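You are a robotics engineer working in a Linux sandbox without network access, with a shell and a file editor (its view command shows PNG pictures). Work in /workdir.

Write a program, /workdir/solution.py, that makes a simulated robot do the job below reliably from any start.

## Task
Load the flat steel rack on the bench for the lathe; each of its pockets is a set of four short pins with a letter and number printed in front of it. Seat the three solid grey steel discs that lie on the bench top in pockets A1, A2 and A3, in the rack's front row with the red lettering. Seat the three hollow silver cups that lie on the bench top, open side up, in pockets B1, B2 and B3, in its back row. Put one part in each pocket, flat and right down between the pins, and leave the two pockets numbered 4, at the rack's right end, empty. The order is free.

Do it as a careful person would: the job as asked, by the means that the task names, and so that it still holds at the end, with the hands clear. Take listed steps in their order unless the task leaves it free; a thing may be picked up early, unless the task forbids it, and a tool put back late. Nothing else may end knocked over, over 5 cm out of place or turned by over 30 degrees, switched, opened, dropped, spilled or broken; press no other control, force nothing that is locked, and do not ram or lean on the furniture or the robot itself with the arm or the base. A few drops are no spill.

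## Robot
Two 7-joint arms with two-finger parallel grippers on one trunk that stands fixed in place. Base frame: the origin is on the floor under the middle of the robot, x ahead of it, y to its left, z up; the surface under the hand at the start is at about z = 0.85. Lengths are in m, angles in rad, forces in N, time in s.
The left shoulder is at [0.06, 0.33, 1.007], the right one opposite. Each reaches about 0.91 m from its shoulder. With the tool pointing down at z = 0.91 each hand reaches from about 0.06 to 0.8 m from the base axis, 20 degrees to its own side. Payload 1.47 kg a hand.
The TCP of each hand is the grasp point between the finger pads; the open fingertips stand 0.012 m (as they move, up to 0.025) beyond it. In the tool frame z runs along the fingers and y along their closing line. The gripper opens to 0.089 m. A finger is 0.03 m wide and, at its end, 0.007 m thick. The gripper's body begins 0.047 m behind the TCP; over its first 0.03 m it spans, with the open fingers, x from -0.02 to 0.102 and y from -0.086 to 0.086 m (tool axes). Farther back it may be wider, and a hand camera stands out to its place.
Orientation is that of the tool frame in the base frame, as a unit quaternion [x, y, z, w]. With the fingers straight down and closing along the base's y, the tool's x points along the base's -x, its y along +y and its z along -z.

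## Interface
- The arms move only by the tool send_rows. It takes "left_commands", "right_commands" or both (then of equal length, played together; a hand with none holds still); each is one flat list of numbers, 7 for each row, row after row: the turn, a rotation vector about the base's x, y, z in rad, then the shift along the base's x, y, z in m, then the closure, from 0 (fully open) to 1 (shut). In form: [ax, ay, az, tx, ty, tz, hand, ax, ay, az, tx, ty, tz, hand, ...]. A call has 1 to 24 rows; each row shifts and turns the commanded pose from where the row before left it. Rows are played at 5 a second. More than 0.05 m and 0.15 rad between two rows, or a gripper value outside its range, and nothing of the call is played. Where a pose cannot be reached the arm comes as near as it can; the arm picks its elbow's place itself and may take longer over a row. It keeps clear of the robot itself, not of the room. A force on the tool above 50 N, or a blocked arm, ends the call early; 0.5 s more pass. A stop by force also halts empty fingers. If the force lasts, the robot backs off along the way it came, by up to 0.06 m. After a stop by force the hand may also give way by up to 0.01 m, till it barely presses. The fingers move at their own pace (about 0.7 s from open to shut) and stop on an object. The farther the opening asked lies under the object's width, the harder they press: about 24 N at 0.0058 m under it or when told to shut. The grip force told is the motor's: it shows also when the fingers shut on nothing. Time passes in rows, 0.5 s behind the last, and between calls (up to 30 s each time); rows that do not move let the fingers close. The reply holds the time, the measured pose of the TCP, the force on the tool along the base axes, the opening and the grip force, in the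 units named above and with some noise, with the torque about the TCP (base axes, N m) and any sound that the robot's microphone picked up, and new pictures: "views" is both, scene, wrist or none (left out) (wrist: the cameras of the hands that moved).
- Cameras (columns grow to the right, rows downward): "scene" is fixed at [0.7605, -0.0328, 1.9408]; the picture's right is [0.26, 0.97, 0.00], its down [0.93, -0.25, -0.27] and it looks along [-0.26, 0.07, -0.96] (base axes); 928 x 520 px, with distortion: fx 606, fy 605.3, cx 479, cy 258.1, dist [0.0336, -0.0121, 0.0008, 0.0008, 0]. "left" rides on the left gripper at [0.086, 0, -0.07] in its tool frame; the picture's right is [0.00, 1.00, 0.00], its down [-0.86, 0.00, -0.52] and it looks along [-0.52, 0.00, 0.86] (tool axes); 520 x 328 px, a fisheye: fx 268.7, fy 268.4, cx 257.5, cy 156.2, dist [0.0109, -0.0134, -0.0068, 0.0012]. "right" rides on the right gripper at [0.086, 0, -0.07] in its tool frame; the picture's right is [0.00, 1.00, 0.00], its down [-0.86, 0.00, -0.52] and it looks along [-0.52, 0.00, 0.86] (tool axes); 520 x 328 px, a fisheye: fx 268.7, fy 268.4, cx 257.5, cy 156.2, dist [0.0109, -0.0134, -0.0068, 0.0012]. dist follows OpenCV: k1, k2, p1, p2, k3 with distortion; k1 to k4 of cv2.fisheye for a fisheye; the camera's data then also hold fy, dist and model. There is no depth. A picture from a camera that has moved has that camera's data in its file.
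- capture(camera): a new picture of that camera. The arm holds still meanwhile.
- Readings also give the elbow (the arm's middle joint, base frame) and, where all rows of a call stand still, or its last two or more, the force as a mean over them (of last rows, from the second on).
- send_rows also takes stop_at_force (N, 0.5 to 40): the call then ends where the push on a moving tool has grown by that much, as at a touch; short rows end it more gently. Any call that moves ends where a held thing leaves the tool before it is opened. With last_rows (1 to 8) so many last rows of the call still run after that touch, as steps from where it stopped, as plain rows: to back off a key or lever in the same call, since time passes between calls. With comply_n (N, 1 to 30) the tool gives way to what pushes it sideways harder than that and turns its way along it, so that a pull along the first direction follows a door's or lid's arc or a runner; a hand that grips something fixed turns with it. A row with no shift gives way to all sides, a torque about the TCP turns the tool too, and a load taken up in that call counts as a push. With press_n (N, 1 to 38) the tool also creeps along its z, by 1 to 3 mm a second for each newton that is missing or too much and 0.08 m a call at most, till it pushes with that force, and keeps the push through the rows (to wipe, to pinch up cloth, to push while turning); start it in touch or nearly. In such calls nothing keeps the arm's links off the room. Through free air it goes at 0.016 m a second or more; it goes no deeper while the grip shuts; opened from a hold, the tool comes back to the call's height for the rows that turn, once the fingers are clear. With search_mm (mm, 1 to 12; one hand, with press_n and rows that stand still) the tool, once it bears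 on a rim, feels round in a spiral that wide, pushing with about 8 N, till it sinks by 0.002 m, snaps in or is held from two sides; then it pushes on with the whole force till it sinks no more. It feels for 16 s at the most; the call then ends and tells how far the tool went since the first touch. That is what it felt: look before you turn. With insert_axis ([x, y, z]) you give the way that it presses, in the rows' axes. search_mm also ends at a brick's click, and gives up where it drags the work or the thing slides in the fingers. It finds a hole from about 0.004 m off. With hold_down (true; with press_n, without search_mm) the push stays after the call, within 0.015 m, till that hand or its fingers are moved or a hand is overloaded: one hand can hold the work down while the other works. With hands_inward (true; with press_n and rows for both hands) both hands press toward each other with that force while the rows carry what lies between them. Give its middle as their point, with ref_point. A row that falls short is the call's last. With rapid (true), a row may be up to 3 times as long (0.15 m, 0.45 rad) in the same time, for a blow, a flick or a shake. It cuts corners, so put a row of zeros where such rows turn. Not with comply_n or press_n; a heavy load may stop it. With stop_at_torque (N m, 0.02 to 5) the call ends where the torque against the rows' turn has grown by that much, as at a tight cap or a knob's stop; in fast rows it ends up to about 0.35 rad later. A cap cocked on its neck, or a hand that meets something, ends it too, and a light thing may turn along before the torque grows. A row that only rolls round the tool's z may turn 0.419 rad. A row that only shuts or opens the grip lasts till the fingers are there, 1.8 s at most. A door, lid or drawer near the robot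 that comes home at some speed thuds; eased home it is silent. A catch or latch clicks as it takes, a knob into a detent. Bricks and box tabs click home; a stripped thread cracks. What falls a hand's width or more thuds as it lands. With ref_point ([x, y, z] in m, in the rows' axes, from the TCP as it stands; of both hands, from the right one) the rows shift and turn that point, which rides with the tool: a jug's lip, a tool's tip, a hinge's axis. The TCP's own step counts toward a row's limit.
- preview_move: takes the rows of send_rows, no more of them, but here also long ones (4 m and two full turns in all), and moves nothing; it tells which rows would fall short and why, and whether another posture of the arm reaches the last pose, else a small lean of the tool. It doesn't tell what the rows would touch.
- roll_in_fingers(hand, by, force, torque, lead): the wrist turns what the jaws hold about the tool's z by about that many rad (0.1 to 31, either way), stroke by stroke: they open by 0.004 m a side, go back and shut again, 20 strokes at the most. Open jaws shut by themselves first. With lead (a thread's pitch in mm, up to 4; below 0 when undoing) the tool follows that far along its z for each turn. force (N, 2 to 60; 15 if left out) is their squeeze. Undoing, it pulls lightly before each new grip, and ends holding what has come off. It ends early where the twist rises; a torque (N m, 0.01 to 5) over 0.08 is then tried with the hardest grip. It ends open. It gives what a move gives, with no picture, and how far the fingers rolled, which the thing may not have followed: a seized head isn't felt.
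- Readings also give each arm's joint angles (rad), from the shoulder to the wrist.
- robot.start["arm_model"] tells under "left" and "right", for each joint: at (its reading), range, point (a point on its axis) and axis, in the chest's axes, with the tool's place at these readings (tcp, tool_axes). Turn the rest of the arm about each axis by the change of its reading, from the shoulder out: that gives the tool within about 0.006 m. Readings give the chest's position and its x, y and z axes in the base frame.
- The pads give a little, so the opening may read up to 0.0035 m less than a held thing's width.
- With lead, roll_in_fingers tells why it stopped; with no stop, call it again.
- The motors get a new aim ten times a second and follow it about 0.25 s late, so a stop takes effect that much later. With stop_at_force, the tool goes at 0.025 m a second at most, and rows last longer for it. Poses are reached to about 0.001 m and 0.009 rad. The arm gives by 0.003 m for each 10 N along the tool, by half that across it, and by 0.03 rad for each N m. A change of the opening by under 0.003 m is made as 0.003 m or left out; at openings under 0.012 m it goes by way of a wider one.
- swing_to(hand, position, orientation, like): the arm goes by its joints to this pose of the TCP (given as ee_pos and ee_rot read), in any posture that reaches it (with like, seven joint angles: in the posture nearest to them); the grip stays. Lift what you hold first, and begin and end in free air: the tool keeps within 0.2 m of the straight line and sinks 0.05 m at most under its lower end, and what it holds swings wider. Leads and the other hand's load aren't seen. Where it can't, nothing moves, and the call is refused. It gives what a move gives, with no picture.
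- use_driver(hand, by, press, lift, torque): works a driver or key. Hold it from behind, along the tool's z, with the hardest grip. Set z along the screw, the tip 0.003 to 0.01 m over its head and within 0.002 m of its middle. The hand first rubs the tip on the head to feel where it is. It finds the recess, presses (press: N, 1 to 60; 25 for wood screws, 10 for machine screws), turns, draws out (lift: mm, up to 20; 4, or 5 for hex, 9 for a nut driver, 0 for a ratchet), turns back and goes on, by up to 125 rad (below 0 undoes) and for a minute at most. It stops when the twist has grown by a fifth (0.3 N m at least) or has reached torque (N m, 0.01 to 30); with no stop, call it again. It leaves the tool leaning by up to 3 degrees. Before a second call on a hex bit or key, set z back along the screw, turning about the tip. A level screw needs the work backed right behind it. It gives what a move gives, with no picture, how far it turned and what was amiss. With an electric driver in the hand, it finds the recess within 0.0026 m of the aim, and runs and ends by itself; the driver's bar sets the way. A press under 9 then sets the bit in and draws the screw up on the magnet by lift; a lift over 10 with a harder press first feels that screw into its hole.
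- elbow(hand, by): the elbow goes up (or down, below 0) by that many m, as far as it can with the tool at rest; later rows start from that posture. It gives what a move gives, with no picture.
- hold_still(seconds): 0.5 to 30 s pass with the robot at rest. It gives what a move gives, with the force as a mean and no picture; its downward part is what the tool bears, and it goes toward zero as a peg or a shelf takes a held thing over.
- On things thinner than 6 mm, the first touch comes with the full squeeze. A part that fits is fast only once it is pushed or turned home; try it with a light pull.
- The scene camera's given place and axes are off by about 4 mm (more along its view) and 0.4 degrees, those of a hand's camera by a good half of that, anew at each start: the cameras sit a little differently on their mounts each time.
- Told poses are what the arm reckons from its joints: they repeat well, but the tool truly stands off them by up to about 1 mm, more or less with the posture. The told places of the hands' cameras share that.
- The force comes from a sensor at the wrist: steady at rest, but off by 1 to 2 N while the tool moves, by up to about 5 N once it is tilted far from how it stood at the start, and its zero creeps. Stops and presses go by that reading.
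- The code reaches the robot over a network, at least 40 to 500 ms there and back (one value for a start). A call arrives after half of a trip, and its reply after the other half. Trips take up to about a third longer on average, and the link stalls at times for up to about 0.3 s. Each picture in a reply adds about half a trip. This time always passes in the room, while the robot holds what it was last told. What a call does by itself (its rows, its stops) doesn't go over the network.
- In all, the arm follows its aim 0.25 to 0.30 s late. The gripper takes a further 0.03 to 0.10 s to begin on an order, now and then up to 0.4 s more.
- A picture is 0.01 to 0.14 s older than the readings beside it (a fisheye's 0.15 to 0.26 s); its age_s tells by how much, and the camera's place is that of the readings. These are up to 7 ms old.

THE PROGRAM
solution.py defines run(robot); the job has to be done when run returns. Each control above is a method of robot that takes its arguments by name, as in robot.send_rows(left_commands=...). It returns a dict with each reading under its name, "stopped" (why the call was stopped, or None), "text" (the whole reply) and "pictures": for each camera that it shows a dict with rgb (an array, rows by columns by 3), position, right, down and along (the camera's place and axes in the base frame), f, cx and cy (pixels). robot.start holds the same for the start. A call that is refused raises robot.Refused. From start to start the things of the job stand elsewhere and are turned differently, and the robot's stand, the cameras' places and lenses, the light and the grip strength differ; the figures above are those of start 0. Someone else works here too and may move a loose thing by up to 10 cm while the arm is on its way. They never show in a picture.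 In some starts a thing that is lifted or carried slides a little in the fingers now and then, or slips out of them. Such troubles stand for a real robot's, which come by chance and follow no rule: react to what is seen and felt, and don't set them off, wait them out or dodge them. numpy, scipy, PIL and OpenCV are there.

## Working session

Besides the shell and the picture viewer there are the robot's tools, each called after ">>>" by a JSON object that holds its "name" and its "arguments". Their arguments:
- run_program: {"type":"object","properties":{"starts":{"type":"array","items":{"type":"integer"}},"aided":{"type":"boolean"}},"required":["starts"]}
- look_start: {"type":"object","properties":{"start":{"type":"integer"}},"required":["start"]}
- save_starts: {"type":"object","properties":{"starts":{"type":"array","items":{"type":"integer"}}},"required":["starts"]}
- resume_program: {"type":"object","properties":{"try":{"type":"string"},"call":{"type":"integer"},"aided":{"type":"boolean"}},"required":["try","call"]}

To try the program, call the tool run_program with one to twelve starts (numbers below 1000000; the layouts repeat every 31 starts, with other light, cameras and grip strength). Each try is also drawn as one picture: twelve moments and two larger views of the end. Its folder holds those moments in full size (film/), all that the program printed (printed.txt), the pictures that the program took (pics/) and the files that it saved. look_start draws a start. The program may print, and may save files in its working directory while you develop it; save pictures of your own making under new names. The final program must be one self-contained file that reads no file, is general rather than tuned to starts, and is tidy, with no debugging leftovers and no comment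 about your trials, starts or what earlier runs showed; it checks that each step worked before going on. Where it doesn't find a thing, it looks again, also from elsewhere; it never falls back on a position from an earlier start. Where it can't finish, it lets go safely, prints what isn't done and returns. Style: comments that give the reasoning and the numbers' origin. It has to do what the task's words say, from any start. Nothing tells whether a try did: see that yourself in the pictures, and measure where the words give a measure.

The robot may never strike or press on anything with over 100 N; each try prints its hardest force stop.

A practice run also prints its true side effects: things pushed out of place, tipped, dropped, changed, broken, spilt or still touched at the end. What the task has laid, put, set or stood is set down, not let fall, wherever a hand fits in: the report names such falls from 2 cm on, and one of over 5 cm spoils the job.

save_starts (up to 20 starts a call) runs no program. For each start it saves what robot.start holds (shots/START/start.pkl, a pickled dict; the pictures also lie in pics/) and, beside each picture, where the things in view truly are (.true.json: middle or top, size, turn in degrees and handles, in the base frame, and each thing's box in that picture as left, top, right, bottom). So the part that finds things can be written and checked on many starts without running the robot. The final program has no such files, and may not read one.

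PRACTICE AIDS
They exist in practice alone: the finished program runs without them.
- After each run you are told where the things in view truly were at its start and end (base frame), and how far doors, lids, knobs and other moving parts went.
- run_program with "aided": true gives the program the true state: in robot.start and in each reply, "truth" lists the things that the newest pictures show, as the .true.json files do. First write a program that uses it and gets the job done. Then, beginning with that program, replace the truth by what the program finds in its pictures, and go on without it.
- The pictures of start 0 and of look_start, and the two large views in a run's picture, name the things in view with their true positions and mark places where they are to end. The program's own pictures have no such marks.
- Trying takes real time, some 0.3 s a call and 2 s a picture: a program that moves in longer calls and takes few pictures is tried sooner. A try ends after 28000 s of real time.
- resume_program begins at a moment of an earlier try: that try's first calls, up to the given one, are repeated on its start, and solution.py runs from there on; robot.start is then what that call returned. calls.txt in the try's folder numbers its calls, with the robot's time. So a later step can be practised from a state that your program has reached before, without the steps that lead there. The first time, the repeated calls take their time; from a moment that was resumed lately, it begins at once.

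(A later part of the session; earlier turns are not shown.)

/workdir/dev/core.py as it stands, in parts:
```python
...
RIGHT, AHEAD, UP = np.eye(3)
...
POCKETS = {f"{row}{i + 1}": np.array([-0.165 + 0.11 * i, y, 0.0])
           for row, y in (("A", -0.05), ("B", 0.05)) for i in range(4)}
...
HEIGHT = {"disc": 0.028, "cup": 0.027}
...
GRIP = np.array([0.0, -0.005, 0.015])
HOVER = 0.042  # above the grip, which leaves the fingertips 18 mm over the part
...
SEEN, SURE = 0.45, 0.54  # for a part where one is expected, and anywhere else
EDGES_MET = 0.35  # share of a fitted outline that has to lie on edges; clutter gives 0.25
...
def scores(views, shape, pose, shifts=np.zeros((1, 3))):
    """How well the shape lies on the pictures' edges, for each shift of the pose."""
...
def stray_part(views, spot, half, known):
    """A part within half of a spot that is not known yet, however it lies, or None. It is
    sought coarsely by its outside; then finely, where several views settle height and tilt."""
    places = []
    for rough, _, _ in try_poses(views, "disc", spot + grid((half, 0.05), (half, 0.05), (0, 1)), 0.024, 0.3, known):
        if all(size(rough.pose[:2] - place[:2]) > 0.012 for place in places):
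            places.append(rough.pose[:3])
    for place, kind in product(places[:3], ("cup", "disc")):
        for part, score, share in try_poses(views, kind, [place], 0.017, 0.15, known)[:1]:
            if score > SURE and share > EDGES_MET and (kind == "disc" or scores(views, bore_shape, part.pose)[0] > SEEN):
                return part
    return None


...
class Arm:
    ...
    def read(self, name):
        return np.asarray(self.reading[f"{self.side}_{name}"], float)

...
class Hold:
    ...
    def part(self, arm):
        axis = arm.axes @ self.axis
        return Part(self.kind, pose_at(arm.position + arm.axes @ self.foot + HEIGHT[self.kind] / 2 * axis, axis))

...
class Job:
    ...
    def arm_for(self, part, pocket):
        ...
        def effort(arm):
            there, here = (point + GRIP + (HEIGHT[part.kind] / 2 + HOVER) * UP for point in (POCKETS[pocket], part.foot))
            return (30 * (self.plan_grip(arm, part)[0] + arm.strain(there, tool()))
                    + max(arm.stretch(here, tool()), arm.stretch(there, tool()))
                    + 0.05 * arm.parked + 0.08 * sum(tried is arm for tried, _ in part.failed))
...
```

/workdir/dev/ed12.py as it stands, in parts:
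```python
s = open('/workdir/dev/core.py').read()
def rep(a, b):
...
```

>>> {"name": "run_program", "arguments": {"starts": [13,8], "aided": true}}

```text
start 13: the program ran to its end; ended at 443 s after 222 calls; force stops 0; side effects: none; picture: runs/019_start13/film.png
truly, at the start (base frame, m): turned bearing cup middle [0.55, 0.2, 0.863], turned -90.0 degrees; rack pocket b1 top [0.765, 0.065, 0.862], turned -90.0 degrees; turned bearing cup middle [0.55, 0.04, 0.863], turned -90.0 degrees; rack pocket b2 top [0.765, -0.045, 0.862], turned -90.0 degrees; turned bearing cup middle [0.55, -0.12, 0.863], turned -90.0 degrees; rack pocket b3 top [0.765, -0.155, 0.862], turned -90.0 degrees; steel billet middle [0.451, 0.321, 0.864], turned -79.0 degrees; rack pocket a1 top [0.665, 0.065, 0.862], turned -90.0 degrees; steel billet middle [0.485, -0.264, 0.864], turned -88.0 degrees; rack pocket a2 top [0.665, -0.045, 0.862], turned -90.0 degrees; steel billet middle [0.511, -0.367, 0.864], turned 143.0 degrees; rack pocket a3 top [0.665, -0.155, 0.862], turned -90.0 degrees; parts scale tare button middle [0.639, 0.205, 0.869], slid to -0.0 (shut 0.0, open 0.002); gauge plunger middle [0.725, -0.47, 1.06], slid to -0.0 (shut 0.0, open 0.08)
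truly, at the end (base frame, m): turned bearing cup middle [0.766, 0.064, 0.875], turned -90.0 degrees; rack pocket b1 top [0.765, 0.065, 0.862], turned -90.0 degrees; turned bearing cup middle [0.765, -0.045, 0.875], turned -91.0 degrees; rack pocket b2 top [0.765, -0.045, 0.862], turned -90.0 degrees; turned bearing cup middle [0.765, -0.155, 0.875], turned -70.0 degrees; rack pocket b3 top [0.765, -0.155, 0.862], turned -90.0 degrees; steel billet middle [0.451, 0.321, 0.864], turned -79.0 degrees; rack pocket a1 top [0.665, 0.065, 0.862], turned -90.0 degrees; steel billet middle [0.485, -0.264, 0.864], turned -88.0 degrees; rack pocket a2 top [0.665, -0.045, 0.862], turned -90.0 degrees; steel billet middle [0.511, -0.367, 0.864], turned 143.0 degrees; rack pocket a3 top [0.665, -0.155, 0.862], turned -90.0 degrees
truly, parts that move: parts scale tare button slides from 0 (shut) to 2 (open) mm: -0 at the start, -0 to -0 on the way, -0 at the end; gauge plunger slides from 0 (shut) to 80 (open) mm: -0 at the start, -0 to -0 on the way, -0 at the end; left bench drawer slides from 0 (shut) to 380 (open) mm: 0 at the start, 0 to 0 on the way, 0 at the end; right bench drawer slides from 0 (shut) to 380 (open) mm: 0 at the start, 0 to 0 on the way, 0 at the end
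Trying again: the cup has to be laid down and taken anew to go into B3
Trying again: the cup has to be laid down and taken anew to go into B3
Trying again: the cup has to be laid down and taken anew to go into B3
Not done: disc in A1, disc in A2, disc in A3

start 8: the program ran to its end; ended at 292 s after 169 calls; force stops 0; side effects: none; picture: runs/019_start8/film.png
truly, at the start (base frame, m): turned bearing cup middle [0.45, 0.1, 0.863], turned -90.0 degrees; rack pocket b1 top [0.665, -0.035, 0.862], turned -90.0 degrees; turned bearing cup middle [0.45, -0.06, 0.863], turned -90.0 degrees; rack pocket b2 top [0.665, -0.145, 0.862], turned -90.0 degrees; turned bearing cup middle [0.45, -0.22, 0.863], turned -90.0 degrees; rack pocket b3 top [0.665, -0.255, 0.862], turned -90.0 degrees; steel billet middle [0.339, 0.024, 0.864], turned 104.0 degrees; rack pocket a1 top [0.565, -0.035, 0.862], turned -90.0 degrees; steel billet middle [0.267, -0.17, 0.864], turned 151.0 degrees; rack pocket a2 top [0.565, -0.145, 0.862], turned -90.0 degrees; steel billet middle [0.452, -0.466, 0.864], turned 73.0 degrees; rack pocket a3 top [0.565, -0.255, 0.862], turned -90.0 degrees; gauge plunger middle [0.625, -0.57, 1.06], slid to -0.0 (shut 0.0, open 0.08); parts scale tare button middle [0.539, 0.105, 0.869], slid to -0.0 (shut 0.0, open 0.002); parts scale middle [0.625, 0.16, 0.859], turned -90.0 degrees; bore plug gauge middle [0.79, -0.38, 0.907], turned -90.0 degrees
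truly, at the end (base frame, m): turned bearing cup middle [0.666, -0.035, 0.875], turned -90.0 degrees; rack pocket b1 top [0.665, -0.035, 0.862], turned -90.0 degrees; turned bearing cup middle [0.666, -0.145, 0.875], turned -90.0 degrees; rack pocket b2 top [0.665, -0.145, 0.862], turned -90.0 degrees; turned bearing cup middle [0.666, -0.255, 0.875], turned -127.0 degrees; rack pocket b3 top [0.665, -0.255, 0.862], turned -90.0 degrees; steel billet middle [0.339, 0.024, 0.864], turned 104.0 degrees; rack pocket a1 top [0.565, -0.035, 0.862], turned -90.0 degrees; steel billet middle [0.267, -0.17, 0.864], turned 151.0 degrees; rack pocket a2 top [0.565, -0.145, 0.862], turned -90.0 degrees; steel billet middle [0.452, -0.466, 0.864], turned 73.0 degrees; rack pocket a3 top [0.565, -0.255, 0.862], turned -90.0 degrees
truly, parts that move: gauge plunger slides from 0 (shut) to 80 (open) mm: -0 at the start, -0 to -0 on the way, -0 at the end; parts scale tare button slides from 0 (shut) to 2 (open) mm: -0 at the start, -0 to -0 on the way, -0 at the end; right bench drawer slides from 0 (shut) to 380 (open) mm: 0 at the start, 0 to 0 on the way, 0 at the end; left bench drawer slides from 0 (shut) to 380 (open) mm: 0 at the start, 0 to 0 on the way, 0 at the end; spray bottle trigger turns from 0 (shut) to 20 (open) degrees: -0 at the start, -0 to -0 on the way, -0 at the end
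Trying again: the cup has to be laid down and taken anew to go into B3
Not done: disc in A1, disc in A2, disc in A3
```

```bash
cd /workdir; for r in 019_start13 019_start8; do grep -E "SETBACK|stray_part|left the tool|REFUSED|LIE|refind|read_end" runs/$r/log.txt | cut -c1-170; echo; done
cat > dev/ed13.py <<'EOF'
s = open('/workdir/dev/core.py').read()
def rep(a, b):
    global s
    assert s.count(a) == 1, (s.count(a), a)
    s = s.replace(a, b)
rep('''            if score > SURE and share > EDGES_MET and (kind == "disc" or scores(views, bore_shape, part.pose)[0] > SEEN):
                return part
''', '''            right_kind = kind == "disc" or scores(views, bore_shape, part.pose)[0] > SEEN
            if right_kind and score > SURE and share > EDGES_MET:
                return part
''')
rep('''            there, here = (point + GRIP + (HEIGHT[part.kind] / 2 + HOVER) * UP for point in (POCKETS[pocket], part.foot))
''', '''            there, here = np.array([POCKETS[pocket], part.foot]) + GRIP + (HEIGHT[part.kind] / 2 + HOVER) * UP
''')
open('/workdir/dev/core.py', 'w').write(s)
EOF
python3 dev/ed13.py; cp dev/core.py solution.py; python3 -c "import ast;ast.parse(open('solution.py').read())"; md5sum solution.py
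```

```text
[15 54.6] refind cup [  19.8 -165.1    1.5] t[-0.  0.] <cup err [-0.2 -0.1  0.5] tilt 0> (0.6s)
[25 68.3] LIE
[43 94.7] stray_part disc [   2.9 -246.7   17.3] t[-90.7  -0.1] <cup err [-0.1 -0.7 -0.7] tilt 90> (29.0s)
[48 131.9] read_end cup [   2.9 -246.7   17.3] t[89.3  0.1] <cup err [-0.1 -0.7 -0.7] tilt 90> (0.2s)
[48 131.9] refind cup [   2.9 -246.7   17.3] t[89.3  0.1] <cup err [-0.1 -0.7 -0.7] tilt 90> (30.7s)
[48 131.9] SETBACK load the cup has to be laid down and taken anew to go into B3
[51 136.7] refind cup [-140.1 -164.7    1.6] t[-0.  0.] <cup err [-0.1  0.3  0.6] tilt 0> (0.4s)
[89 210.8] refind cup [-300.5 -164.3    1.5] t[-0.  0.] <cup err [-0.5  0.7  0.5] tilt 0> (0.6s)
[129 272.9] stray_part disc [   2.9 -246.    17.3] t[91.   0.4] <cup err [-0.1 -0.  -0.7] tilt 90> (31.1s)
[134 309.1] read_end cup [   2.9 -246.    17.3] t[91.   0.4] <cup err [-0.1 -0.  -0.7] tilt 90> (0.2s)
[134 309.1] refind cup [   2.9 -246.    17.3] t[91.   0.4] <cup err [-0.1 -0.  -0.7] tilt 90> (33.2s)
[144 319.4] LIE
[157 342.4] refind cup [ -99.9 -242.8    2. ] t[180.  -0.] <cup err [0.1 0.2 1. ] tilt 180> (0.4s)
[157 342.4] SETBACK load the cup has to be laid down and taken anew to go into B3
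[160 346.3] refind cup [-100.2 -242.7    2. ] t[180.  -0.] <cup err [-0.2  0.3  1. ] tilt 180> (0.4s)
[189 385.8] stray_part cup [ -90.2 -276.5    1.1] t[ 2.1 -0. ] <cup err [-0.2  0.5  0.1] tilt 0> (4.3s)
[189 385.8] refind cup [ -90.2 -276.5    1.1] t[ 2.1 -0. ] <cup err [-0.2  0.5  0.1] tilt 0> (5.0s)
[189 385.8] SETBACK load the cup has to be laid down and taken anew to go into B3
[192 394.3] refind cup [ -90.2 -277.     1.7] t[-0.  0.] <cup err [-0.2  0.   0.7] tilt 0> (0.6s)

[38 90.5] refind cup [  20.4 -165.2    1.6] t[-0.  0.] <cup err [ 0.4 -0.2  0.6] tilt 0> (0.5s)
[48 104.7] LIE
[66 131.1] stray_part cup [  36.2 -136.6    1.5] t[3.4 0.4] <cup err [0.2 0.4 0.5] tilt 0> (11.5s)
[66 131.1] refind cup [  36.2 -136.6    1.5] t[3.4 0.4] <cup err [0.2 0.4 0.5] tilt 0> (12.3s)
[66 131.1] SETBACK load the cup has to be laid down and taken anew to go into B3
[69 148.1] refind cup [-140.4 -164.6    1.5] t[-0.  0.] <cup err [-0.4  0.4  0.5] tilt 0> (0.6s)
[101 197.0] refind cup [-300.7 -164.5    1.6] t[-0.  0.] <cup err [-0.7  0.5  0.6] tilt 0> (0.6s)
[139 250.5] refind cup [  36.6 -137.2    1.6] t[-0.  0.] <cup err [ 0.6 -0.2  0.6] tilt 0> (0.6s)

8200b43eb8a608f56a8d753cf3ad54c6  solution.py
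```

>>> {"name": "run_program", "arguments": {"starts": [27,28,29,30,124,125,126,127,129,130,133,136], "aided": false}}

```text
start 27: the program ran to its end; ended at 491 s after 273 calls; force stops 0; side effects: none; picture: runs/020_start27/film.png
truly, at the start (base frame, m): turned bearing cup middle [0.45, 0.2, 0.863], turned -90.0 degrees; rack pocket b1 top [0.665, 0.065, 0.862], turned -90.0 degrees; turned bearing cup middle [0.45, 0.04, 0.863], turned -90.0 degrees; rack pocket b2 top [0.665, -0.045, 0.862], turned -90.0 degrees; turned bearing cup middle [0.45, -0.12, 0.863], turned -90.0 degrees; rack pocket b3 top [0.665, -0.155, 0.862], turned -90.0 degrees; steel billet middle [0.313, 0.153, 0.864], turned -46.0 degrees; rack pocket a1 top [0.565, 0.065, 0.862], turned -90.0 degrees; steel billet middle [0.286, -0.217, 0.864], turned -143.0 degrees; rack pocket a2 top [0.565, -0.045, 0.862], turned -90.0 degrees; steel billet middle [0.399, -0.301, 0.864], turned -180.0 degrees; rack pocket a3 top [0.565, -0.155, 0.862], turned -90.0 degrees; parts scale tare button middle [0.539, 0.205, 0.869], slid to -0.0 (shut 0.0, open 0.002); parts scale middle [0.625, 0.26, 0.859], turned -90.0 degrees; left bench drawer middle [0.432, 0.276, 0.713], slid to 0.0 (shut 0.0, open 0.38); gauge plunger middle [0.625, -0.47, 1.06], slid to -0.0 (shut 0.0, open 0.08)
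truly, at the end (base frame, m): turned bearing cup middle [0.665, 0.064, 0.875], turned -91.0 degrees; rack pocket b1 top [0.665, 0.065, 0.862], turned -90.0 degrees; turned bearing cup middle [0.665, -0.045, 0.875], turned -89.0 degrees; rack pocket b2 top [0.665, -0.045, 0.862], turned -90.0 degrees; turned bearing cup middle [0.666, -0.155, 0.875], turned -93.0 degrees; rack pocket b3 top [0.665, -0.155, 0.862], turned -90.0 degrees; steel billet middle [0.566, 0.065, 0.876], turned -57.0 degrees; rack pocket a1 top [0.565, 0.065, 0.862], turned -90.0 degrees; steel billet middle [0.566, -0.044, 0.876], turned -92.0 degrees; rack pocket a2 top [0.565, -0.045, 0.862], turned -90.0 degrees; steel billet middle [0.565, -0.156, 0.876], turned -171.0 degrees; rack pocket a3 top [0.565, -0.155, 0.862], turned -90.0 degrees
truly, parts that move: parts scale tare button slides from 0 (shut) to 2 (open) mm: -0 at the start, -0 to -0 on the way, -0 at the end; left bench drawer slides from 0 (shut) to 380 (open) mm: 0 at the start, 0 to 0 on the way, 0 at the end; gauge plunger slides from 0 (shut) to 80 (open) mm: -0 at the start, -0 to -0 on the way, -0 at the end; press ram slides from 0 (shut) to 72 (open) mm: -0 at the start, -0 to -0 on the way, -0 at the end; right bench drawer slides from 0 (shut) to 380 (open) mm: 0 at the start, 0 to 0 on the way, 0 at the end; spray bottle trigger turns from 0 (shut) to 20 (open) degrees: -0 at the start, -0 to -0 on the way, -0 at the end
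Trying again: the right hand was stopped in row 4 (right hand): the held thing left the tool; the commanded pose is now the measured one
All six parts are seated.

start 28: the program ran to its end; ended at 473 s after 310 calls; force stops 0; side effects: none; picture: runs/020_start28/film.png
truly, at the start (base frame, m): turned bearing cup middle [0.5, 0.1, 0.863], turned -90.0 degrees; rack pocket b1 top [0.715, -0.035, 0.862], turned -90.0 degrees; turned bearing cup middle [0.5, -0.06, 0.863], turned -90.0 degrees; rack pocket b2 top [0.715, -0.145, 0.862], turned -90.0 degrees; turned bearing cup middle [0.5, -0.22, 0.863], turned -90.0 degrees; rack pocket b3 top [0.715, -0.255, 0.862], turned -90.0 degrees; steel billet middle [0.318, -0.144, 0.864], turned -30.0 degrees; rack pocket a1 top [0.615, -0.035, 0.862], turned -90.0 degrees; steel billet middle [0.397, 0.028, 0.864], turned 54.0 degrees; rack pocket a2 top [0.615, -0.145, 0.862], turned -90.0 degrees; steel billet middle [0.482, -0.348, 0.864], turned 68.0 degrees; rack pocket a3 top [0.615, -0.255, 0.862], turned -90.0 degrees; parts scale tare button middle [0.589, 0.105, 0.869], slid to -0.0 (shut 0.0, open 0.002); gauge plunger middle [0.675, -0.57, 1.06], slid to -0.0 (shut 0.0, open 0.08); parts scale middle [0.675, 0.16, 0.859], turned -90.0 degrees
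truly, at the end (base frame, m): turned bearing cup middle [0.715, -0.035, 0.875], turned -90.0 degrees; rack pocket b1 top [0.715, -0.035, 0.862], turned -90.0 degrees; turned bearing cup middle [0.716, -0.144, 0.875], turned -90.0 degrees; rack pocket b2 top [0.715, -0.145, 0.862], turned -90.0 degrees; turned bearing cup middle [0.716, -0.256, 0.875], turned -91.0 degrees; rack pocket b3 top [0.715, -0.255, 0.862], turned -90.0 degrees; steel billet middle [0.615, -0.035, 0.876], turned 54.0 degrees; rack pocket a1 top [0.615, -0.035, 0.862], turned -90.0 degrees; steel billet middle [0.616, -0.144, 0.876], turned -24.0 degrees; rack pocket a2 top [0.615, -0.145, 0.862], turned -90.0 degrees; steel billet middle [0.615, -0.255, 0.876], turned 68.0 degrees; rack pocket a3 top [0.615, -0.255, 0.862], turned -90.0 degrees
truly, parts that move: parts scale tare button slides from 0 (shut) to 2 (open) mm: -0 at the start, -0 to -0 on the way, -0 at the end; gauge plunger slides from 0 (shut) to 80 (open) mm: -0 at the start, -0 to -0 on the way, -0 at the end; left bench drawer slides from 0 (shut) to 380 (open) mm: 0 at the start, 0 to 0 on the way, 0 at the end; right bench drawer slides from 0 (shut) to 380 (open) mm: 0 at the start, 0 to 0 on the way, 0 at the end
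Trying again: the right hand was stopped in row 4 (right hand): the held thing left the tool; the commanded pose is now the measured one
Trying again: the right hand was stopped in row 4 (right hand): the held thing left the tool; the commanded pose is now the measured one
Trying again: the right hand was stopped in row 1 (right hand): the held thing left the tool; the commanded pose is now the measured one
Trying again: the right hand was stopped in row 9 (right hand): the held thing left the tool; the commanded pose is now the measured one
All six parts are seated.

start 29: the program ran to its end; ended at 379 s after 246 calls; force stops 0; side effects: none; picture: runs/020_start29/film.png
truly, at the start (base frame, m): turned bearing cup middle [0.5, 0.15, 0.863], turned -90.0 degrees; rack pocket b1 top [0.715, 0.015, 0.862], turned -90.0 degrees; turned bearing cup middle [0.5, -0.01, 0.863], turned -90.0 degrees; rack pocket b2 top [0.715, -0.095, 0.862], turned -90.0 degrees; turned bearing cup middle [0.5, -0.17, 0.863], turned -90.0 degrees; rack pocket b3 top [0.715, -0.205, 0.862], turned -90.0 degrees; steel billet middle [0.406, 0.009, 0.864], turned 86.0 degrees; rack pocket a1 top [0.615, 0.015, 0.862], turned -90.0 degrees; steel billet middle [0.494, -0.283, 0.864], turned -176.0 degrees; rack pocket a2 top [0.615, -0.095, 0.862], turned -90.0 degrees; steel billet middle [0.309, -0.268, 0.864], turned 153.0 degrees; rack pocket a3 top [0.615, -0.205, 0.862], turned -90.0 degrees; parts scale tare button middle [0.589, 0.155, 0.869], slid to -0.0 (shut 0.0, open 0.002); parts scale middle [0.675, 0.21, 0.859], turned -90.0 degrees
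truly, at the end (base frame, m): turned bearing cup middle [0.715, 0.015, 0.875], turned -90.0 degrees; rack pocket b1 top [0.715, 0.015, 0.862], turned -90.0 degrees; turned bearing cup middle [0.716, -0.095, 0.875], turned -90.0 degrees; rack pocket b2 top [0.715, -0.095, 0.862], turned -90.0 degrees; turned bearing cup middle [0.716, -0.205, 0.875], turned -90.0 degrees; rack pocket b3 top [0.715, -0.205, 0.862], turned -90.0 degrees; steel billet middle [0.615, 0.015, 0.876], turned 83.0 degrees; rack pocket a1 top [0.615, 0.015, 0.862], turned -90.0 degrees; steel billet middle [0.615, -0.095, 0.876], turned -143.0 degrees; rack pocket a2 top [0.615, -0.095, 0.862], turned -90.0 degrees; steel billet middle [0.615, -0.205, 0.876], turned -176.0 degrees; rack pocket a3 top [0.615, -0.205, 0.862], turned -90.0 degrees
truly, parts that move: parts scale tare button slides from 0 (shut) to 2 (open) mm: -0 at the start, -0 to -0 on the way, -0 at the end; left bench drawer slides from 0 (shut) to 380 (open) mm: 0 at the start, 0 to 0 on the way, 0 at the end; gauge plunger slides from 0 (shut) to 80 (open) mm: -0 at the start, -0 to -0 on the way, -0 at the end; right bench drawer slides from 0 (shut) to 380 (open) mm: 0 at the start, 0 to 0 on the way, 0 at the end; spray bottle trigger turns from 0 (shut) to 20 (open) degrees: -0 at the start, -0 to -0 on the way, -0 at the end
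Trying again: the right hand was stopped in row 1 (right hand): the held thing left the tool; the commanded pose is now the measured one
All six parts are seated.

start 30: the program ran to its end; ended at 380 s after 244 calls; force stops 0; side effects: none; picture: runs/020_start30/film.png
truly, at the start (base frame, m): turned bearing cup middle [0.55, 0.15, 0.863], turned -90.0 degrees; rack pocket b1 top [0.765, 0.015, 0.862], turned -90.0 degrees; turned bearing cup middle [0.55, -0.01, 0.863], turned -90.0 degrees; rack pocket b2 top [0.765, -0.095, 0.862], turned -90.0 degrees; turned bearing cup middle [0.55, -0.17, 0.863], turned -90.0 degrees; rack pocket b3 top [0.765, -0.205, 0.862], turned -90.0 degrees; steel billet middle [0.412, 0.133, 0.864], turned -102.0 degrees; rack pocket a1 top [0.665, 0.015, 0.862], turned -90.0 degrees; steel billet middle [0.465, -0.043, 0.864], turned 138.0 degrees; rack pocket a2 top [0.665, -0.095, 0.862], turned -90.0 degrees; steel billet middle [0.523, -0.473, 0.864], turned 115.0 degrees; rack pocket a3 top [0.665, -0.205, 0.862], turned -90.0 degrees; parts scale tare button middle [0.639, 0.155, 0.869], slid to -0.0 (shut 0.0, open 0.002)
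truly, at the end (base frame, m): turned bearing cup middle [0.765, 0.015, 0.875], turned -90.0 degrees; rack pocket b1 top [0.765, 0.015, 0.862], turned -90.0 degrees; turned bearing cup middle [0.765, -0.095, 0.875], turned -90.0 degrees; rack pocket b2 top [0.765, -0.095, 0.862], turned -90.0 degrees; turned bearing cup middle [0.765, -0.205, 0.875], turned -90.0 degrees; rack pocket b3 top [0.765, -0.205, 0.862], turned -90.0 degrees; steel billet middle [0.666, 0.015, 0.876], turned -102.0 degrees; rack pocket a1 top [0.665, 0.015, 0.862], turned -90.0 degrees; steel billet middle [0.665, -0.095, 0.876], turned 139.0 degrees; rack pocket a2 top [0.665, -0.095, 0.862], turned -90.0 degrees; steel billet middle [0.665, -0.205, 0.876], turned 116.0 degrees; rack pocket a3 top [0.665, -0.205, 0.862], turned -90.0 degrees
truly, parts that move: parts scale tare button slides from 0 (shut) to 2 (open) mm: -0 at the start, -0 to -0 on the way, -0 at the end; left bench drawer slides from 0 (shut) to 380 (open) mm: 0 at the start, 0 to 0 on the way, 0 at the end; gauge plunger slides from 0 (shut) to 80 (open) mm: -0 at the start, -0 to -0 on the way, -0 at the end; right bench drawer slides from 0 (shut) to 380 (open) mm: 0 at the start, 0 to 0 on the way, 0 at the end; spray bottle trigger turns from 0 (shut) to 20 (open) degrees: -0 at the start, -0 to -0 on the way, -0 at the end
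All six parts are seated.

start 124: the program ran to its end; ended at 435 s after 272 calls; force stops 0; side effects: none; picture: runs/020_start124/film.png
truly, at the start (base frame, m): turned bearing cup middle [0.5, 0.1, 0.863], turned -90.0 degrees; rack pocket b1 top [0.715, -0.035, 0.862], turned -90.0 degrees; turned bearing cup middle [0.5, -0.06, 0.863], turned -90.0 degrees; rack pocket b2 top [0.715, -0.145, 0.862], turned -90.0 degrees; turned bearing cup middle [0.5, -0.22, 0.863], turned -90.0 degrees; rack pocket b3 top [0.715, -0.255, 0.862], turned -90.0 degrees; steel billet middle [0.384, 0.2, 0.864], turned 121.0 degrees; rack pocket a1 top [0.615, -0.035, 0.862], turned -90.0 degrees; steel billet middle [0.397, -0.206, 0.864], turned 171.0 degrees; rack pocket a2 top [0.615, -0.145, 0.862], turned -90.0 degrees; steel billet middle [0.372, -0.416, 0.864], turned 135.0 degrees; rack pocket a3 top [0.615, -0.255, 0.862], turned -90.0 degrees; parts scale tare button middle [0.589, 0.105, 0.869], slid to -0.0 (shut 0.0, open 0.002); parts scale middle [0.675, 0.16, 0.859], turned -90.0 degrees; gauge plunger middle [0.675, -0.57, 1.06], slid to -0.0 (shut 0.0, open 0.08); coolant sample beaker middle [0.825, 0.06, 0.888], turned -90.0 degrees
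truly, at the end (base frame, m): turned bearing cup middle [0.717, -0.035, 0.875], turned -90.0 degrees; rack pocket b1 top [0.715, -0.035, 0.862], turned -90.0 degrees; turned bearing cup middle [0.715, -0.146, 0.875], turned -90.0 degrees; rack pocket b2 top [0.715, -0.145, 0.862], turned -90.0 degrees; turned bearing cup middle [0.716, -0.255, 0.875], turned -90.0 degrees; rack pocket b3 top [0.715, -0.255, 0.862], turned -90.0 degrees; steel billet middle [0.615, -0.035, 0.876], turned 122.0 degrees; rack pocket a1 top [0.615, -0.035, 0.862], turned -90.0 degrees; steel billet middle [0.615, -0.145, 0.876], turned 171.0 degrees; rack pocket a2 top [0.615, -0.145, 0.862], turned -90.0 degrees; steel billet middle [0.615, -0.255, 0.876], turned 120.0 degrees; rack pocket a3 top [0.615, -0.255, 0.862], turned -90.0 degrees
truly, parts that move: parts scale tare button slides from 0 (shut) to 2 (open) mm: -0 at the start, -0 to -0 on the way, -0 at the end; gauge plunger slides from 0 (shut) to 80 (open) mm: -0 at the start, -0 to -0 on the way, -0 at the end; left bench drawer slides from 0 (shut) to 380 (open) mm: 0 at the start, 0 to 0 on the way, 0 at the end; right bench drawer slides from 0 (shut) to 380 (open) mm: 0 at the start, 0 to 0 on the way, 0 at the end; spray bottle trigger turns from 0 (shut) to 20 (open) degrees: -0 at the start, -0 to -0 on the way, -0 at the end
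Trying again: the right hand was stopped in row 4 (right hand): the held thing left the tool; the commanded pose is now the measured one
Trying again: the right hand was stopped in row 9 (right hand): the held thing left the tool; the commanded pose is now the measured one
All six parts are seated.

start 125: the program ran to its end; ended at 379 s after 227 calls; force stops 0; side effects: none; picture: runs/020_start125/film.png
truly, at the start (base frame, m): turned bearing cup middle [0.55, 0.2, 0.863], turned -90.0 degrees; rack pocket b1 top [0.765, 0.065, 0.862], turned -90.0 degrees; turned bearing cup middle [0.55, 0.04, 0.863], turned -90.0 degrees; rack pocket b2 top [0.765, -0.045, 0.862], turned -90.0 degrees; turned bearing cup middle [0.55, -0.12, 0.863], turned -90.0 degrees; rack pocket b3 top [0.765, -0.155, 0.862], turned -90.0 degrees; steel billet middle [0.552, 0.306, 0.864], turned -128.0 degrees; rack pocket a1 top [0.665, 0.065, 0.862], turned -90.0 degrees; steel billet middle [0.472, -0.205, 0.864], turned -168.0 degrees; rack pocket a2 top [0.665, -0.045, 0.862], turned -90.0 degrees; steel billet middle [0.557, -0.27, 0.864], turned -91.0 degrees; rack pocket a3 top [0.665, -0.155, 0.862], turned -90.0 degrees; pass tray middle [0.695, 0.505, 0.877], turned -90.0 degrees; gauge plunger middle [0.725, -0.47, 1.06], slid to -0.0 (shut 0.0, open 0.08)
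truly, at the end (base frame, m): turned bearing cup middle [0.765, 0.064, 0.875], turned -90.0 degrees; rack pocket b1 top [0.765, 0.065, 0.862], turned -90.0 degrees; turned bearing cup middle [0.765, -0.045, 0.875], turned -91.0 degrees; rack pocket b2 top [0.765, -0.045, 0.862], turned -90.0 degrees; turned bearing cup middle [0.766, -0.155, 0.875], turned -90.0 degrees; rack pocket b3 top [0.765, -0.155, 0.862], turned -90.0 degrees; steel billet middle [0.666, 0.065, 0.876], turned -127.0 degrees; rack pocket a1 top [0.665, 0.065, 0.862], turned -90.0 degrees; steel billet middle [0.666, -0.045, 0.876], turned -168.0 degrees; rack pocket a2 top [0.665, -0.045, 0.862], turned -90.0 degrees; steel billet middle [0.666, -0.155, 0.876], turned -91.0 degrees; rack pocket a3 top [0.665, -0.155, 0.862], turned -90.0 degrees
truly, parts that move: gauge plunger slides from 0 (shut) to 80 (open) mm: -0 at the start, -0 to -0 on the way, -0 at the end; right bench drawer slides from 0 (shut) to 380 (open) mm: 0 at the start, 0 to 0 on the way, 0 at the end; parts scale tare button slides from 0 (shut) to 2 (open) mm: -0 at the start, -0 to -0 on the way, -0 at the end; spray bottle trigger turns from 0 (shut) to 20 (open) degrees: -0 at the start, -0 to -0 on the way, -0 at the end; left bench drawer slides from 0 (shut) to 380 (open) mm: 0 at the start, 0 to 0 on the way, 0 at the end
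All six parts are seated.

start 126: the program ran to its end; ended at 392 s after 229 calls; force stops 0; side effects: none; picture: runs/020_start126/film.png
truly, at the start (base frame, m): turned bearing cup middle [0.5, 0.05, 0.863], turned -90.0 degrees; rack pocket b1 top [0.715, -0.085, 0.862], turned -90.0 degrees; turned bearing cup middle [0.5, -0.11, 0.863], turned -90.0 degrees; rack pocket b2 top [0.715, -0.195, 0.862], turned -90.0 degrees; turned bearing cup middle [0.5, -0.27, 0.863], turned -90.0 degrees; rack pocket b3 top [0.715, -0.305, 0.862], turned -90.0 degrees; steel billet middle [0.317, -0.206, 0.864], turned 25.0 degrees; rack pocket a1 top [0.615, -0.085, 0.862], turned -90.0 degrees; steel billet middle [0.501, -0.349, 0.864], turned 175.0 degrees; rack pocket a2 top [0.615, -0.195, 0.862], turned -90.0 degrees; steel billet middle [0.351, -0.457, 0.864], turned 140.0 degrees; rack pocket a3 top [0.615, -0.305, 0.862], turned -90.0 degrees; gauge plunger middle [0.675, -0.62, 1.06], slid to -0.0 (shut 0.0, open 0.08); parts scale tare button middle [0.589, 0.055, 0.869], slid to -0.0 (shut 0.0, open 0.002); parts scale middle [0.675, 0.11, 0.859], turned -90.0 degrees; bore plug gauge middle [0.84, -0.43, 0.907], turned -90.0 degrees
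truly, at the end (base frame, m): turned bearing cup middle [0.716, -0.085, 0.875], turned -89.0 degrees; rack pocket b1 top [0.715, -0.085, 0.862], turned -90.0 degrees; turned bearing cup middle [0.716, -0.195, 0.875], turned -89.0 degrees; rack pocket b2 top [0.715, -0.195, 0.862], turned -90.0 degrees; turned bearing cup middle [0.717, -0.305, 0.875], turned -45.0 degrees; rack pocket b3 top [0.715, -0.305, 0.862], turned -90.0 degrees; steel billet middle [0.616, -0.085, 0.876], turned 60.0 degrees; rack pocket a1 top [0.615, -0.085, 0.862], turned -90.0 degrees; steel billet middle [0.616, -0.195, 0.876], turned 175.0 degrees; rack pocket a2 top [0.615, -0.195, 0.862], turned -90.0 degrees; steel billet middle [0.616, -0.305, 0.876], turned 124.0 degrees; rack pocket a3 top [0.615, -0.305, 0.862], turned -90.0 degrees
truly, parts that move: gauge plunger slides from 0 (shut) to 80 (open) mm: -0 at the start, -0 to -0 on the way, -0 at the end; parts scale tare button slides from 0 (shut) to 2 (open) mm: -0 at the start, -0 to -0 on the way, -0 at the end; left bench drawer slides from 0 (shut) to 380 (open) mm: 0 at the start, 0 to 0 on the way, 0 at the end; spray bottle trigger turns from 0 (shut) to 20 (open) degrees: -0 at the start, -0 to -0 on the way, -0 at the end; right bench drawer slides from 0 (shut) to 380 (open) mm: 0 at the start, 0 to 0 on the way, 0 at the end
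All six parts are seated.

start 127: the program ran to its end; ended at 511 s after 314 calls; force stops 0; side effects: none; picture: runs/020_start127/film.png
truly, at the start (base frame, m): turned bearing cup middle [0.5, 0.2, 0.863], turned -90.0 degrees; rack pocket b1 top [0.715, 0.065, 0.862], turned -90.0 degrees; turned bearing cup middle [0.5, 0.04, 0.863], turned -90.0 degrees; rack pocket b2 top [0.715, -0.045, 0.862], turned -90.0 degrees; turned bearing cup middle [0.5, -0.12, 0.863], turned -90.0 degrees; rack pocket b3 top [0.715, -0.155, 0.862], turned -90.0 degrees; steel billet middle [0.309, 0.31, 0.864], turned 155.0 degrees; rack pocket a1 top [0.615, 0.065, 0.862], turned -90.0 degrees; steel billet middle [0.343, 0.106, 0.864], turned 63.0 degrees; rack pocket a2 top [0.615, -0.045, 0.862], turned -90.0 degrees; steel billet middle [0.479, -0.307, 0.864], turned -56.0 degrees; rack pocket a3 top [0.615, -0.155, 0.862], turned -90.0 degrees; parts scale tare button middle [0.589, 0.205, 0.869], slid to -0.0 (shut 0.0, open 0.002); parts scale middle [0.675, 0.26, 0.859], turned -90.0 degrees; left bench drawer middle [0.482, 0.276, 0.713], slid to 0.0 (shut 0.0, open 0.38); gauge plunger middle [0.675, -0.47, 1.06], slid to -0.0 (shut 0.0, open 0.08)
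truly, at the end (base frame, m): turned bearing cup middle [0.715, 0.064, 0.875], turned -90.0 degrees; rack pocket b1 top [0.715, 0.065, 0.862], turned -90.0 degrees; turned bearing cup middle [0.716, -0.045, 0.875], turned -90.0 degrees; rack pocket b2 top [0.715, -0.045, 0.862], turned -90.0 degrees; turned bearing cup middle [0.716, -0.155, 0.875], turned -90.0 degrees; rack pocket b3 top [0.715, -0.155, 0.862], turned -90.0 degrees; steel billet middle [0.615, 0.065, 0.876], turned -179.0 degrees; rack pocket a1 top [0.615, 0.065, 0.862], turned -90.0 degrees; steel billet middle [0.616, -0.045, 0.876], turned 64.0 degrees; rack pocket a2 top [0.615, -0.045, 0.862], turned -90.0 degrees; steel billet middle [0.617, -0.155, 0.876], turned -56.0 degrees; rack pocket a3 top [0.615, -0.155, 0.862], turned -90.0 degrees
truly, parts that move: parts scale tare button slides from 0 (shut) to 2 (open) mm: -0 at the start, -0 to -0 on the way, -0 at the end; left bench drawer slides from 0 (shut) to 380 (open) mm: 0 at the start, 0 to 0 on the way, 0 at the end; gauge plunger slides from 0 (shut) to 80 (open) mm: -0 at the start, -0 to -0 on the way, -0 at the end; right bench drawer slides from 0 (shut) to 380 (open) mm: 0 at the start, 0 to 0 on the way, 0 at the end; press ram slides from 0 (shut) to 72 (open) mm: -0 at the start, -0 to -0 on the way, -0 at the end
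Trying again: the disc does not go down into A1
Trying again: the disc is no longer where it was seen
All six parts are seated.

start 129: the program ran to its end; ended at 387 s after 236 calls; force stops 0; side effects: none; picture: runs/020_start129/film.png
truly, at the start (base frame, m): turned bearing cup middle [0.55, 0.2, 0.863], turned -90.0 degrees; rack pocket b1 top [0.765, 0.065, 0.862], turned -90.0 degrees; turned bearing cup middle [0.55, 0.04, 0.863], turned -90.0 degrees; rack pocket b2 top [0.765, -0.045, 0.862], turned -90.0 degrees; turned bearing cup middle [0.55, -0.12, 0.863], turned -90.0 degrees; rack pocket b3 top [0.765, -0.155, 0.862], turned -90.0 degrees; steel billet middle [0.384, -0.058, 0.864], turned 25.0 degrees; rack pocket a1 top [0.665, 0.065, 0.862], turned -90.0 degrees; steel billet middle [0.362, 0.129, 0.864], turned 66.0 degrees; rack pocket a2 top [0.665, -0.045, 0.862], turned -90.0 degrees; steel billet middle [0.407, -0.176, 0.864], turned -116.0 degrees; rack pocket a3 top [0.665, -0.155, 0.862], turned -90.0 degrees; parts scale tare button middle [0.639, 0.205, 0.869], slid to -0.0 (shut 0.0, open 0.002)
truly, at the end (base frame, m): turned bearing cup middle [0.765, 0.066, 0.875], turned -89.0 degrees; rack pocket b1 top [0.765, 0.065, 0.862], turned -90.0 degrees; turned bearing cup middle [0.765, -0.045, 0.875], turned -89.0 degrees; rack pocket b2 top [0.765, -0.045, 0.862], turned -90.0 degrees; turned bearing cup middle [0.766, -0.155, 0.875], turned -90.0 degrees; rack pocket b3 top [0.765, -0.155, 0.862], turned -90.0 degrees; steel billet middle [0.665, 0.064, 0.876], turned 67.0 degrees; rack pocket a1 top [0.665, 0.065, 0.862], turned -90.0 degrees; steel billet middle [0.666, -0.045, 0.876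], turned 25.0 degrees; rack pocket a2 top [0.665, -0.045, 0.862], turned -90.0 degrees; steel billet middle [0.666, -0.155, 0.876], turned -115.0 degrees; rack pocket a3 top [0.665, -0.155, 0.862], turned -90.0 degrees
truly, parts that move: parts scale tare button slides from 0 (shut) to 2 (open) mm: -0 at the start, -0 to -0 on the way, -0 at the end; gauge plunger slides from 0 (shut) to 80 (open) mm: -0 at the start, -0 to -0 on the way, -0 at the end; right bench drawer slides from 0 (shut) to 380 (open) mm: 0 at the start, 0 to 0 on the way, 0 at the end; left bench drawer slides from 0 (shut) to 380 (open) mm: 0 at the start, 0 to 0 on the way, 0 at the end
All six parts are seated.

start 130: the program ran to its end; ended at 435 s after 230 calls; force stops 0; side effects: none; picture: runs/020_start130/film.png
truly, at the start (base frame, m): turned bearing cup middle [0.601, -0.318, 0.863], turned -135.0 degrees; rack pocket b1 top [0.658, -0.566, 0.862], turned -135.0 degrees; turned bearing cup middle [0.488, -0.431, 0.863], turned -135.0 degrees; rack pocket b2 top [0.58, -0.643, 0.862], turned -135.0 degrees; turned bearing cup middle [0.375, -0.544, 0.863], turned -135.0 degrees; rack pocket b3 top [0.502, -0.721, 0.862], turned -135.0 degrees; steel billet middle [0.478, -0.243, 0.864], turned 81.0 degrees; rack pocket a1 top [0.587, -0.495, 0.862], turned -135.0 degrees; steel billet middle [0.355, -0.296, 0.864], turned 158.0 degrees; rack pocket a2 top [0.509, -0.573, 0.862], turned -135.0 degrees; steel billet middle [0.253, -0.396, 0.864], turned -16.0 degrees; rack pocket a3 top [0.431, -0.65, 0.862], turned -135.0 degrees; parts scale tare button middle [0.668, -0.377, 0.869], slid to -0.0 (shut 0.0, open 0.002)
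truly, at the end (base frame, m): turned bearing cup middle [0.658, -0.566, 0.875], turned -135.0 degrees; rack pocket b1 top [0.658, -0.566, 0.862], turned -135.0 degrees; turned bearing cup middle [0.581, -0.644, 0.875], turned -154.0 degrees; rack pocket b2 top [0.58, -0.643, 0.862], turned -135.0 degrees; turned bearing cup middle [0.502, -0.722, 0.875], turned -135.0 degrees; rack pocket b3 top [0.502, -0.721, 0.862], turned -135.0 degrees; steel billet middle [0.588, -0.495, 0.876], turned 82.0 degrees; rack pocket a1 top [0.587, -0.495, 0.862], turned -135.0 degrees; steel billet middle [0.51, -0.573, 0.876], turned 164.0 degrees; rack pocket a2 top [0.509, -0.573, 0.862], turned -135.0 degrees; steel billet middle [0.432, -0.65, 0.876], turned 58.0 degrees; rack pocket a3 top [0.431, -0.65, 0.862], turned -135.0 degrees
truly, parts that move: parts scale tare button slides from 0 (shut) to 2 (open) mm: -0 at the start, -0 to -0 on the way, -0 at the end; gauge plunger slides from 0 (shut) to 80 (open) mm: -0 at the start, -0 to -0 on the way, -0 at the end; spray bottle trigger turns from 0 (shut) to 20 (open) degrees: -0 at the start, -0 to -0 on the way, -0 at the end; left bench drawer slides from 0 (shut) to 380 (open) mm: 0 at the start, 0 to 0 on the way, 0 at the end
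Trying again: the cup is no longer where it was seen
All six parts are seated.

start 133: the program ran to its end; ended at 454 s after 283 calls; force stops 0; side effects: none; picture: runs/020_start133/film.png
truly, at the start (base frame, m): turned bearing cup middle [0.55, 0.1, 0.863], turned -90.0 degrees; rack pocket b1 top [0.765, -0.035, 0.862], turned -90.0 degrees; turned bearing cup middle [0.55, -0.06, 0.863], turned -90.0 degrees; rack pocket b2 top [0.765, -0.145, 0.862], turned -90.0 degrees; turned bearing cup middle [0.55, -0.22, 0.863], turned -90.0 degrees; rack pocket b3 top [0.765, -0.255, 0.862], turned -90.0 degrees; steel billet middle [0.468, 0.234, 0.864], turned 67.0 degrees; rack pocket a1 top [0.665, -0.035, 0.862], turned -90.0 degrees; steel billet middle [0.508, -0.368, 0.864], turned 74.0 degrees; rack pocket a2 top [0.665, -0.145, 0.862], turned -90.0 degrees; steel billet middle [0.475, -0.505, 0.864], turned -160.0 degrees; rack pocket a3 top [0.665, -0.255, 0.862], turned -90.0 degrees; parts scale tare button middle [0.639, 0.105, 0.869], slid to -0.0 (shut 0.0, open 0.002); parts scale middle [0.725, 0.16, 0.859], turned -90.0 degrees
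truly, at the end (base frame, m): turned bearing cup middle [0.765, -0.034, 0.875], turned -79.0 degrees; rack pocket b1 top [0.765, -0.035, 0.862], turned -90.0 degrees; turned bearing cup middle [0.766, -0.144, 0.875], turned -89.0 degrees; rack pocket b2 top [0.765, -0.145, 0.862], turned -90.0 degrees; turned bearing cup middle [0.766, -0.255, 0.875], turned -91.0 degrees; rack pocket b3 top [0.765, -0.255, 0.862], turned -90.0 degrees; steel billet middle [0.666, -0.035, 0.876], turned 67.0 degrees; rack pocket a1 top [0.665, -0.035, 0.862], turned -90.0 degrees; steel billet middle [0.665, -0.144, 0.876], turned 74.0 degrees; rack pocket a2 top [0.665, -0.145, 0.862], turned -90.0 degrees; steel billet middle [0.666, -0.255, 0.876], turned -158.0 degrees; rack pocket a3 top [0.665, -0.255, 0.862], turned -90.0 degrees
truly, parts that move: parts scale tare button slides from 0 (shut) to 2 (open) mm: -0 at the start, -0 to -0 on the way, -0 at the end; left bench drawer slides from 0 (shut) to 380 (open) mm: 0 at the start, 0 to 0 on the way, 0 at the end; gauge plunger slides from 0 (shut) to 80 (open) mm: -0 at the start, -0 to -0 on the way, -0 at the end; right bench drawer slides from 0 (shut) to 380 (open) mm: 0 at the start, 0 to 0 on the way, 0 at the end; press ram slides from 0 (shut) to 72 (open) mm: -0 at the start, -0 to -0 on the way, -0 at the end
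Trying again: the right hand was stopped in row 4 (right hand): the held thing left the tool; the commanded pose is now the measured one
Trying again: the right hand was stopped in row 4 (right hand): the held thing left the tool; the commanded pose is now the measured one
Trying again: the cup is no longer where it was seen
All six parts are seated.

start 136: the program ran to its end; ended at 380 s after 246 calls; force stops 0; side effects: none; picture: runs/020_start136/film.png
truly, at the start (base frame, m): turned bearing cup middle [0.5, 0.15, 0.863], turned -90.0 degrees; rack pocket b1 top [0.715, 0.015, 0.862], turned -90.0 degrees; turned bearing cup middle [0.5, -0.01, 0.863], turned -90.0 degrees; rack pocket b2 top [0.715, -0.095, 0.862], turned -90.0 degrees; turned bearing cup middle [0.5, -0.17, 0.863], turned -90.0 degrees; rack pocket b3 top [0.715, -0.205, 0.862], turned -90.0 degrees; steel billet middle [0.366, 0.173, 0.864], turned 69.0 degrees; rack pocket a1 top [0.615, 0.015, 0.862], turned -90.0 degrees; steel billet middle [0.381, -0.032, 0.864], turned -78.0 degrees; rack pocket a2 top [0.615, -0.095, 0.862], turned -90.0 degrees; steel billet middle [0.534, -0.437, 0.864], turned 24.0 degrees; rack pocket a3 top [0.615, -0.205, 0.862], turned -90.0 degrees; parts scale tare button middle [0.589, 0.155, 0.869], slid to -0.0 (shut 0.0, open 0.002); parts scale middle [0.675, 0.21, 0.859], turned -90.0 degrees; left bench drawer middle [0.482, 0.226, 0.713], slid to 0.0 (shut 0.0, open 0.38)
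truly, at the end (base frame, m): turned bearing cup middle [0.716, 0.015, 0.875], turned -82.0 degrees; rack pocket b1 top [0.715, 0.015, 0.862], turned -90.0 degrees; turned bearing cup middle [0.716, -0.095, 0.875], turned -90.0 degrees; rack pocket b2 top [0.715, -0.095, 0.862], turned -90.0 degrees; turned bearing cup middle [0.715, -0.205, 0.875], turned -90.0 degrees; rack pocket b3 top [0.715, -0.205, 0.862], turned -90.0 degrees; steel billet middle [0.616, 0.015, 0.876], turned 69.0 degrees; rack pocket a1 top [0.615, 0.015, 0.862], turned -90.0 degrees; steel billet middle [0.615, -0.095, 0.876], turned -78.0 degrees; rack pocket a2 top [0.615, -0.095, 0.862], turned -90.0 degrees; steel billet middle [0.616, -0.205, 0.876], turned 23.0 degrees; rack pocket a3 top [0.615, -0.205, 0.862], turned -90.0 degrees
truly, parts that move: parts scale tare button slides from 0 (shut) to 2 (open) mm: -0 at the start, -0 to -0 on the way, -0 at the end; left bench drawer slides from 0 (shut) to 380 (open) mm: 0 at the start, 0 to 0 on the way, 0 at the end; gauge plunger slides from 0 (shut) to 80 (open) mm: -0 at the start, -0 to -0 on the way, -0 at the end; right bench drawer slides from 0 (shut) to 380 (open) mm: 0 at the start, 0 to 0 on the way, 0 at the end
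Trying again: the cup is no longer where it was seen
All six parts are seated.
```

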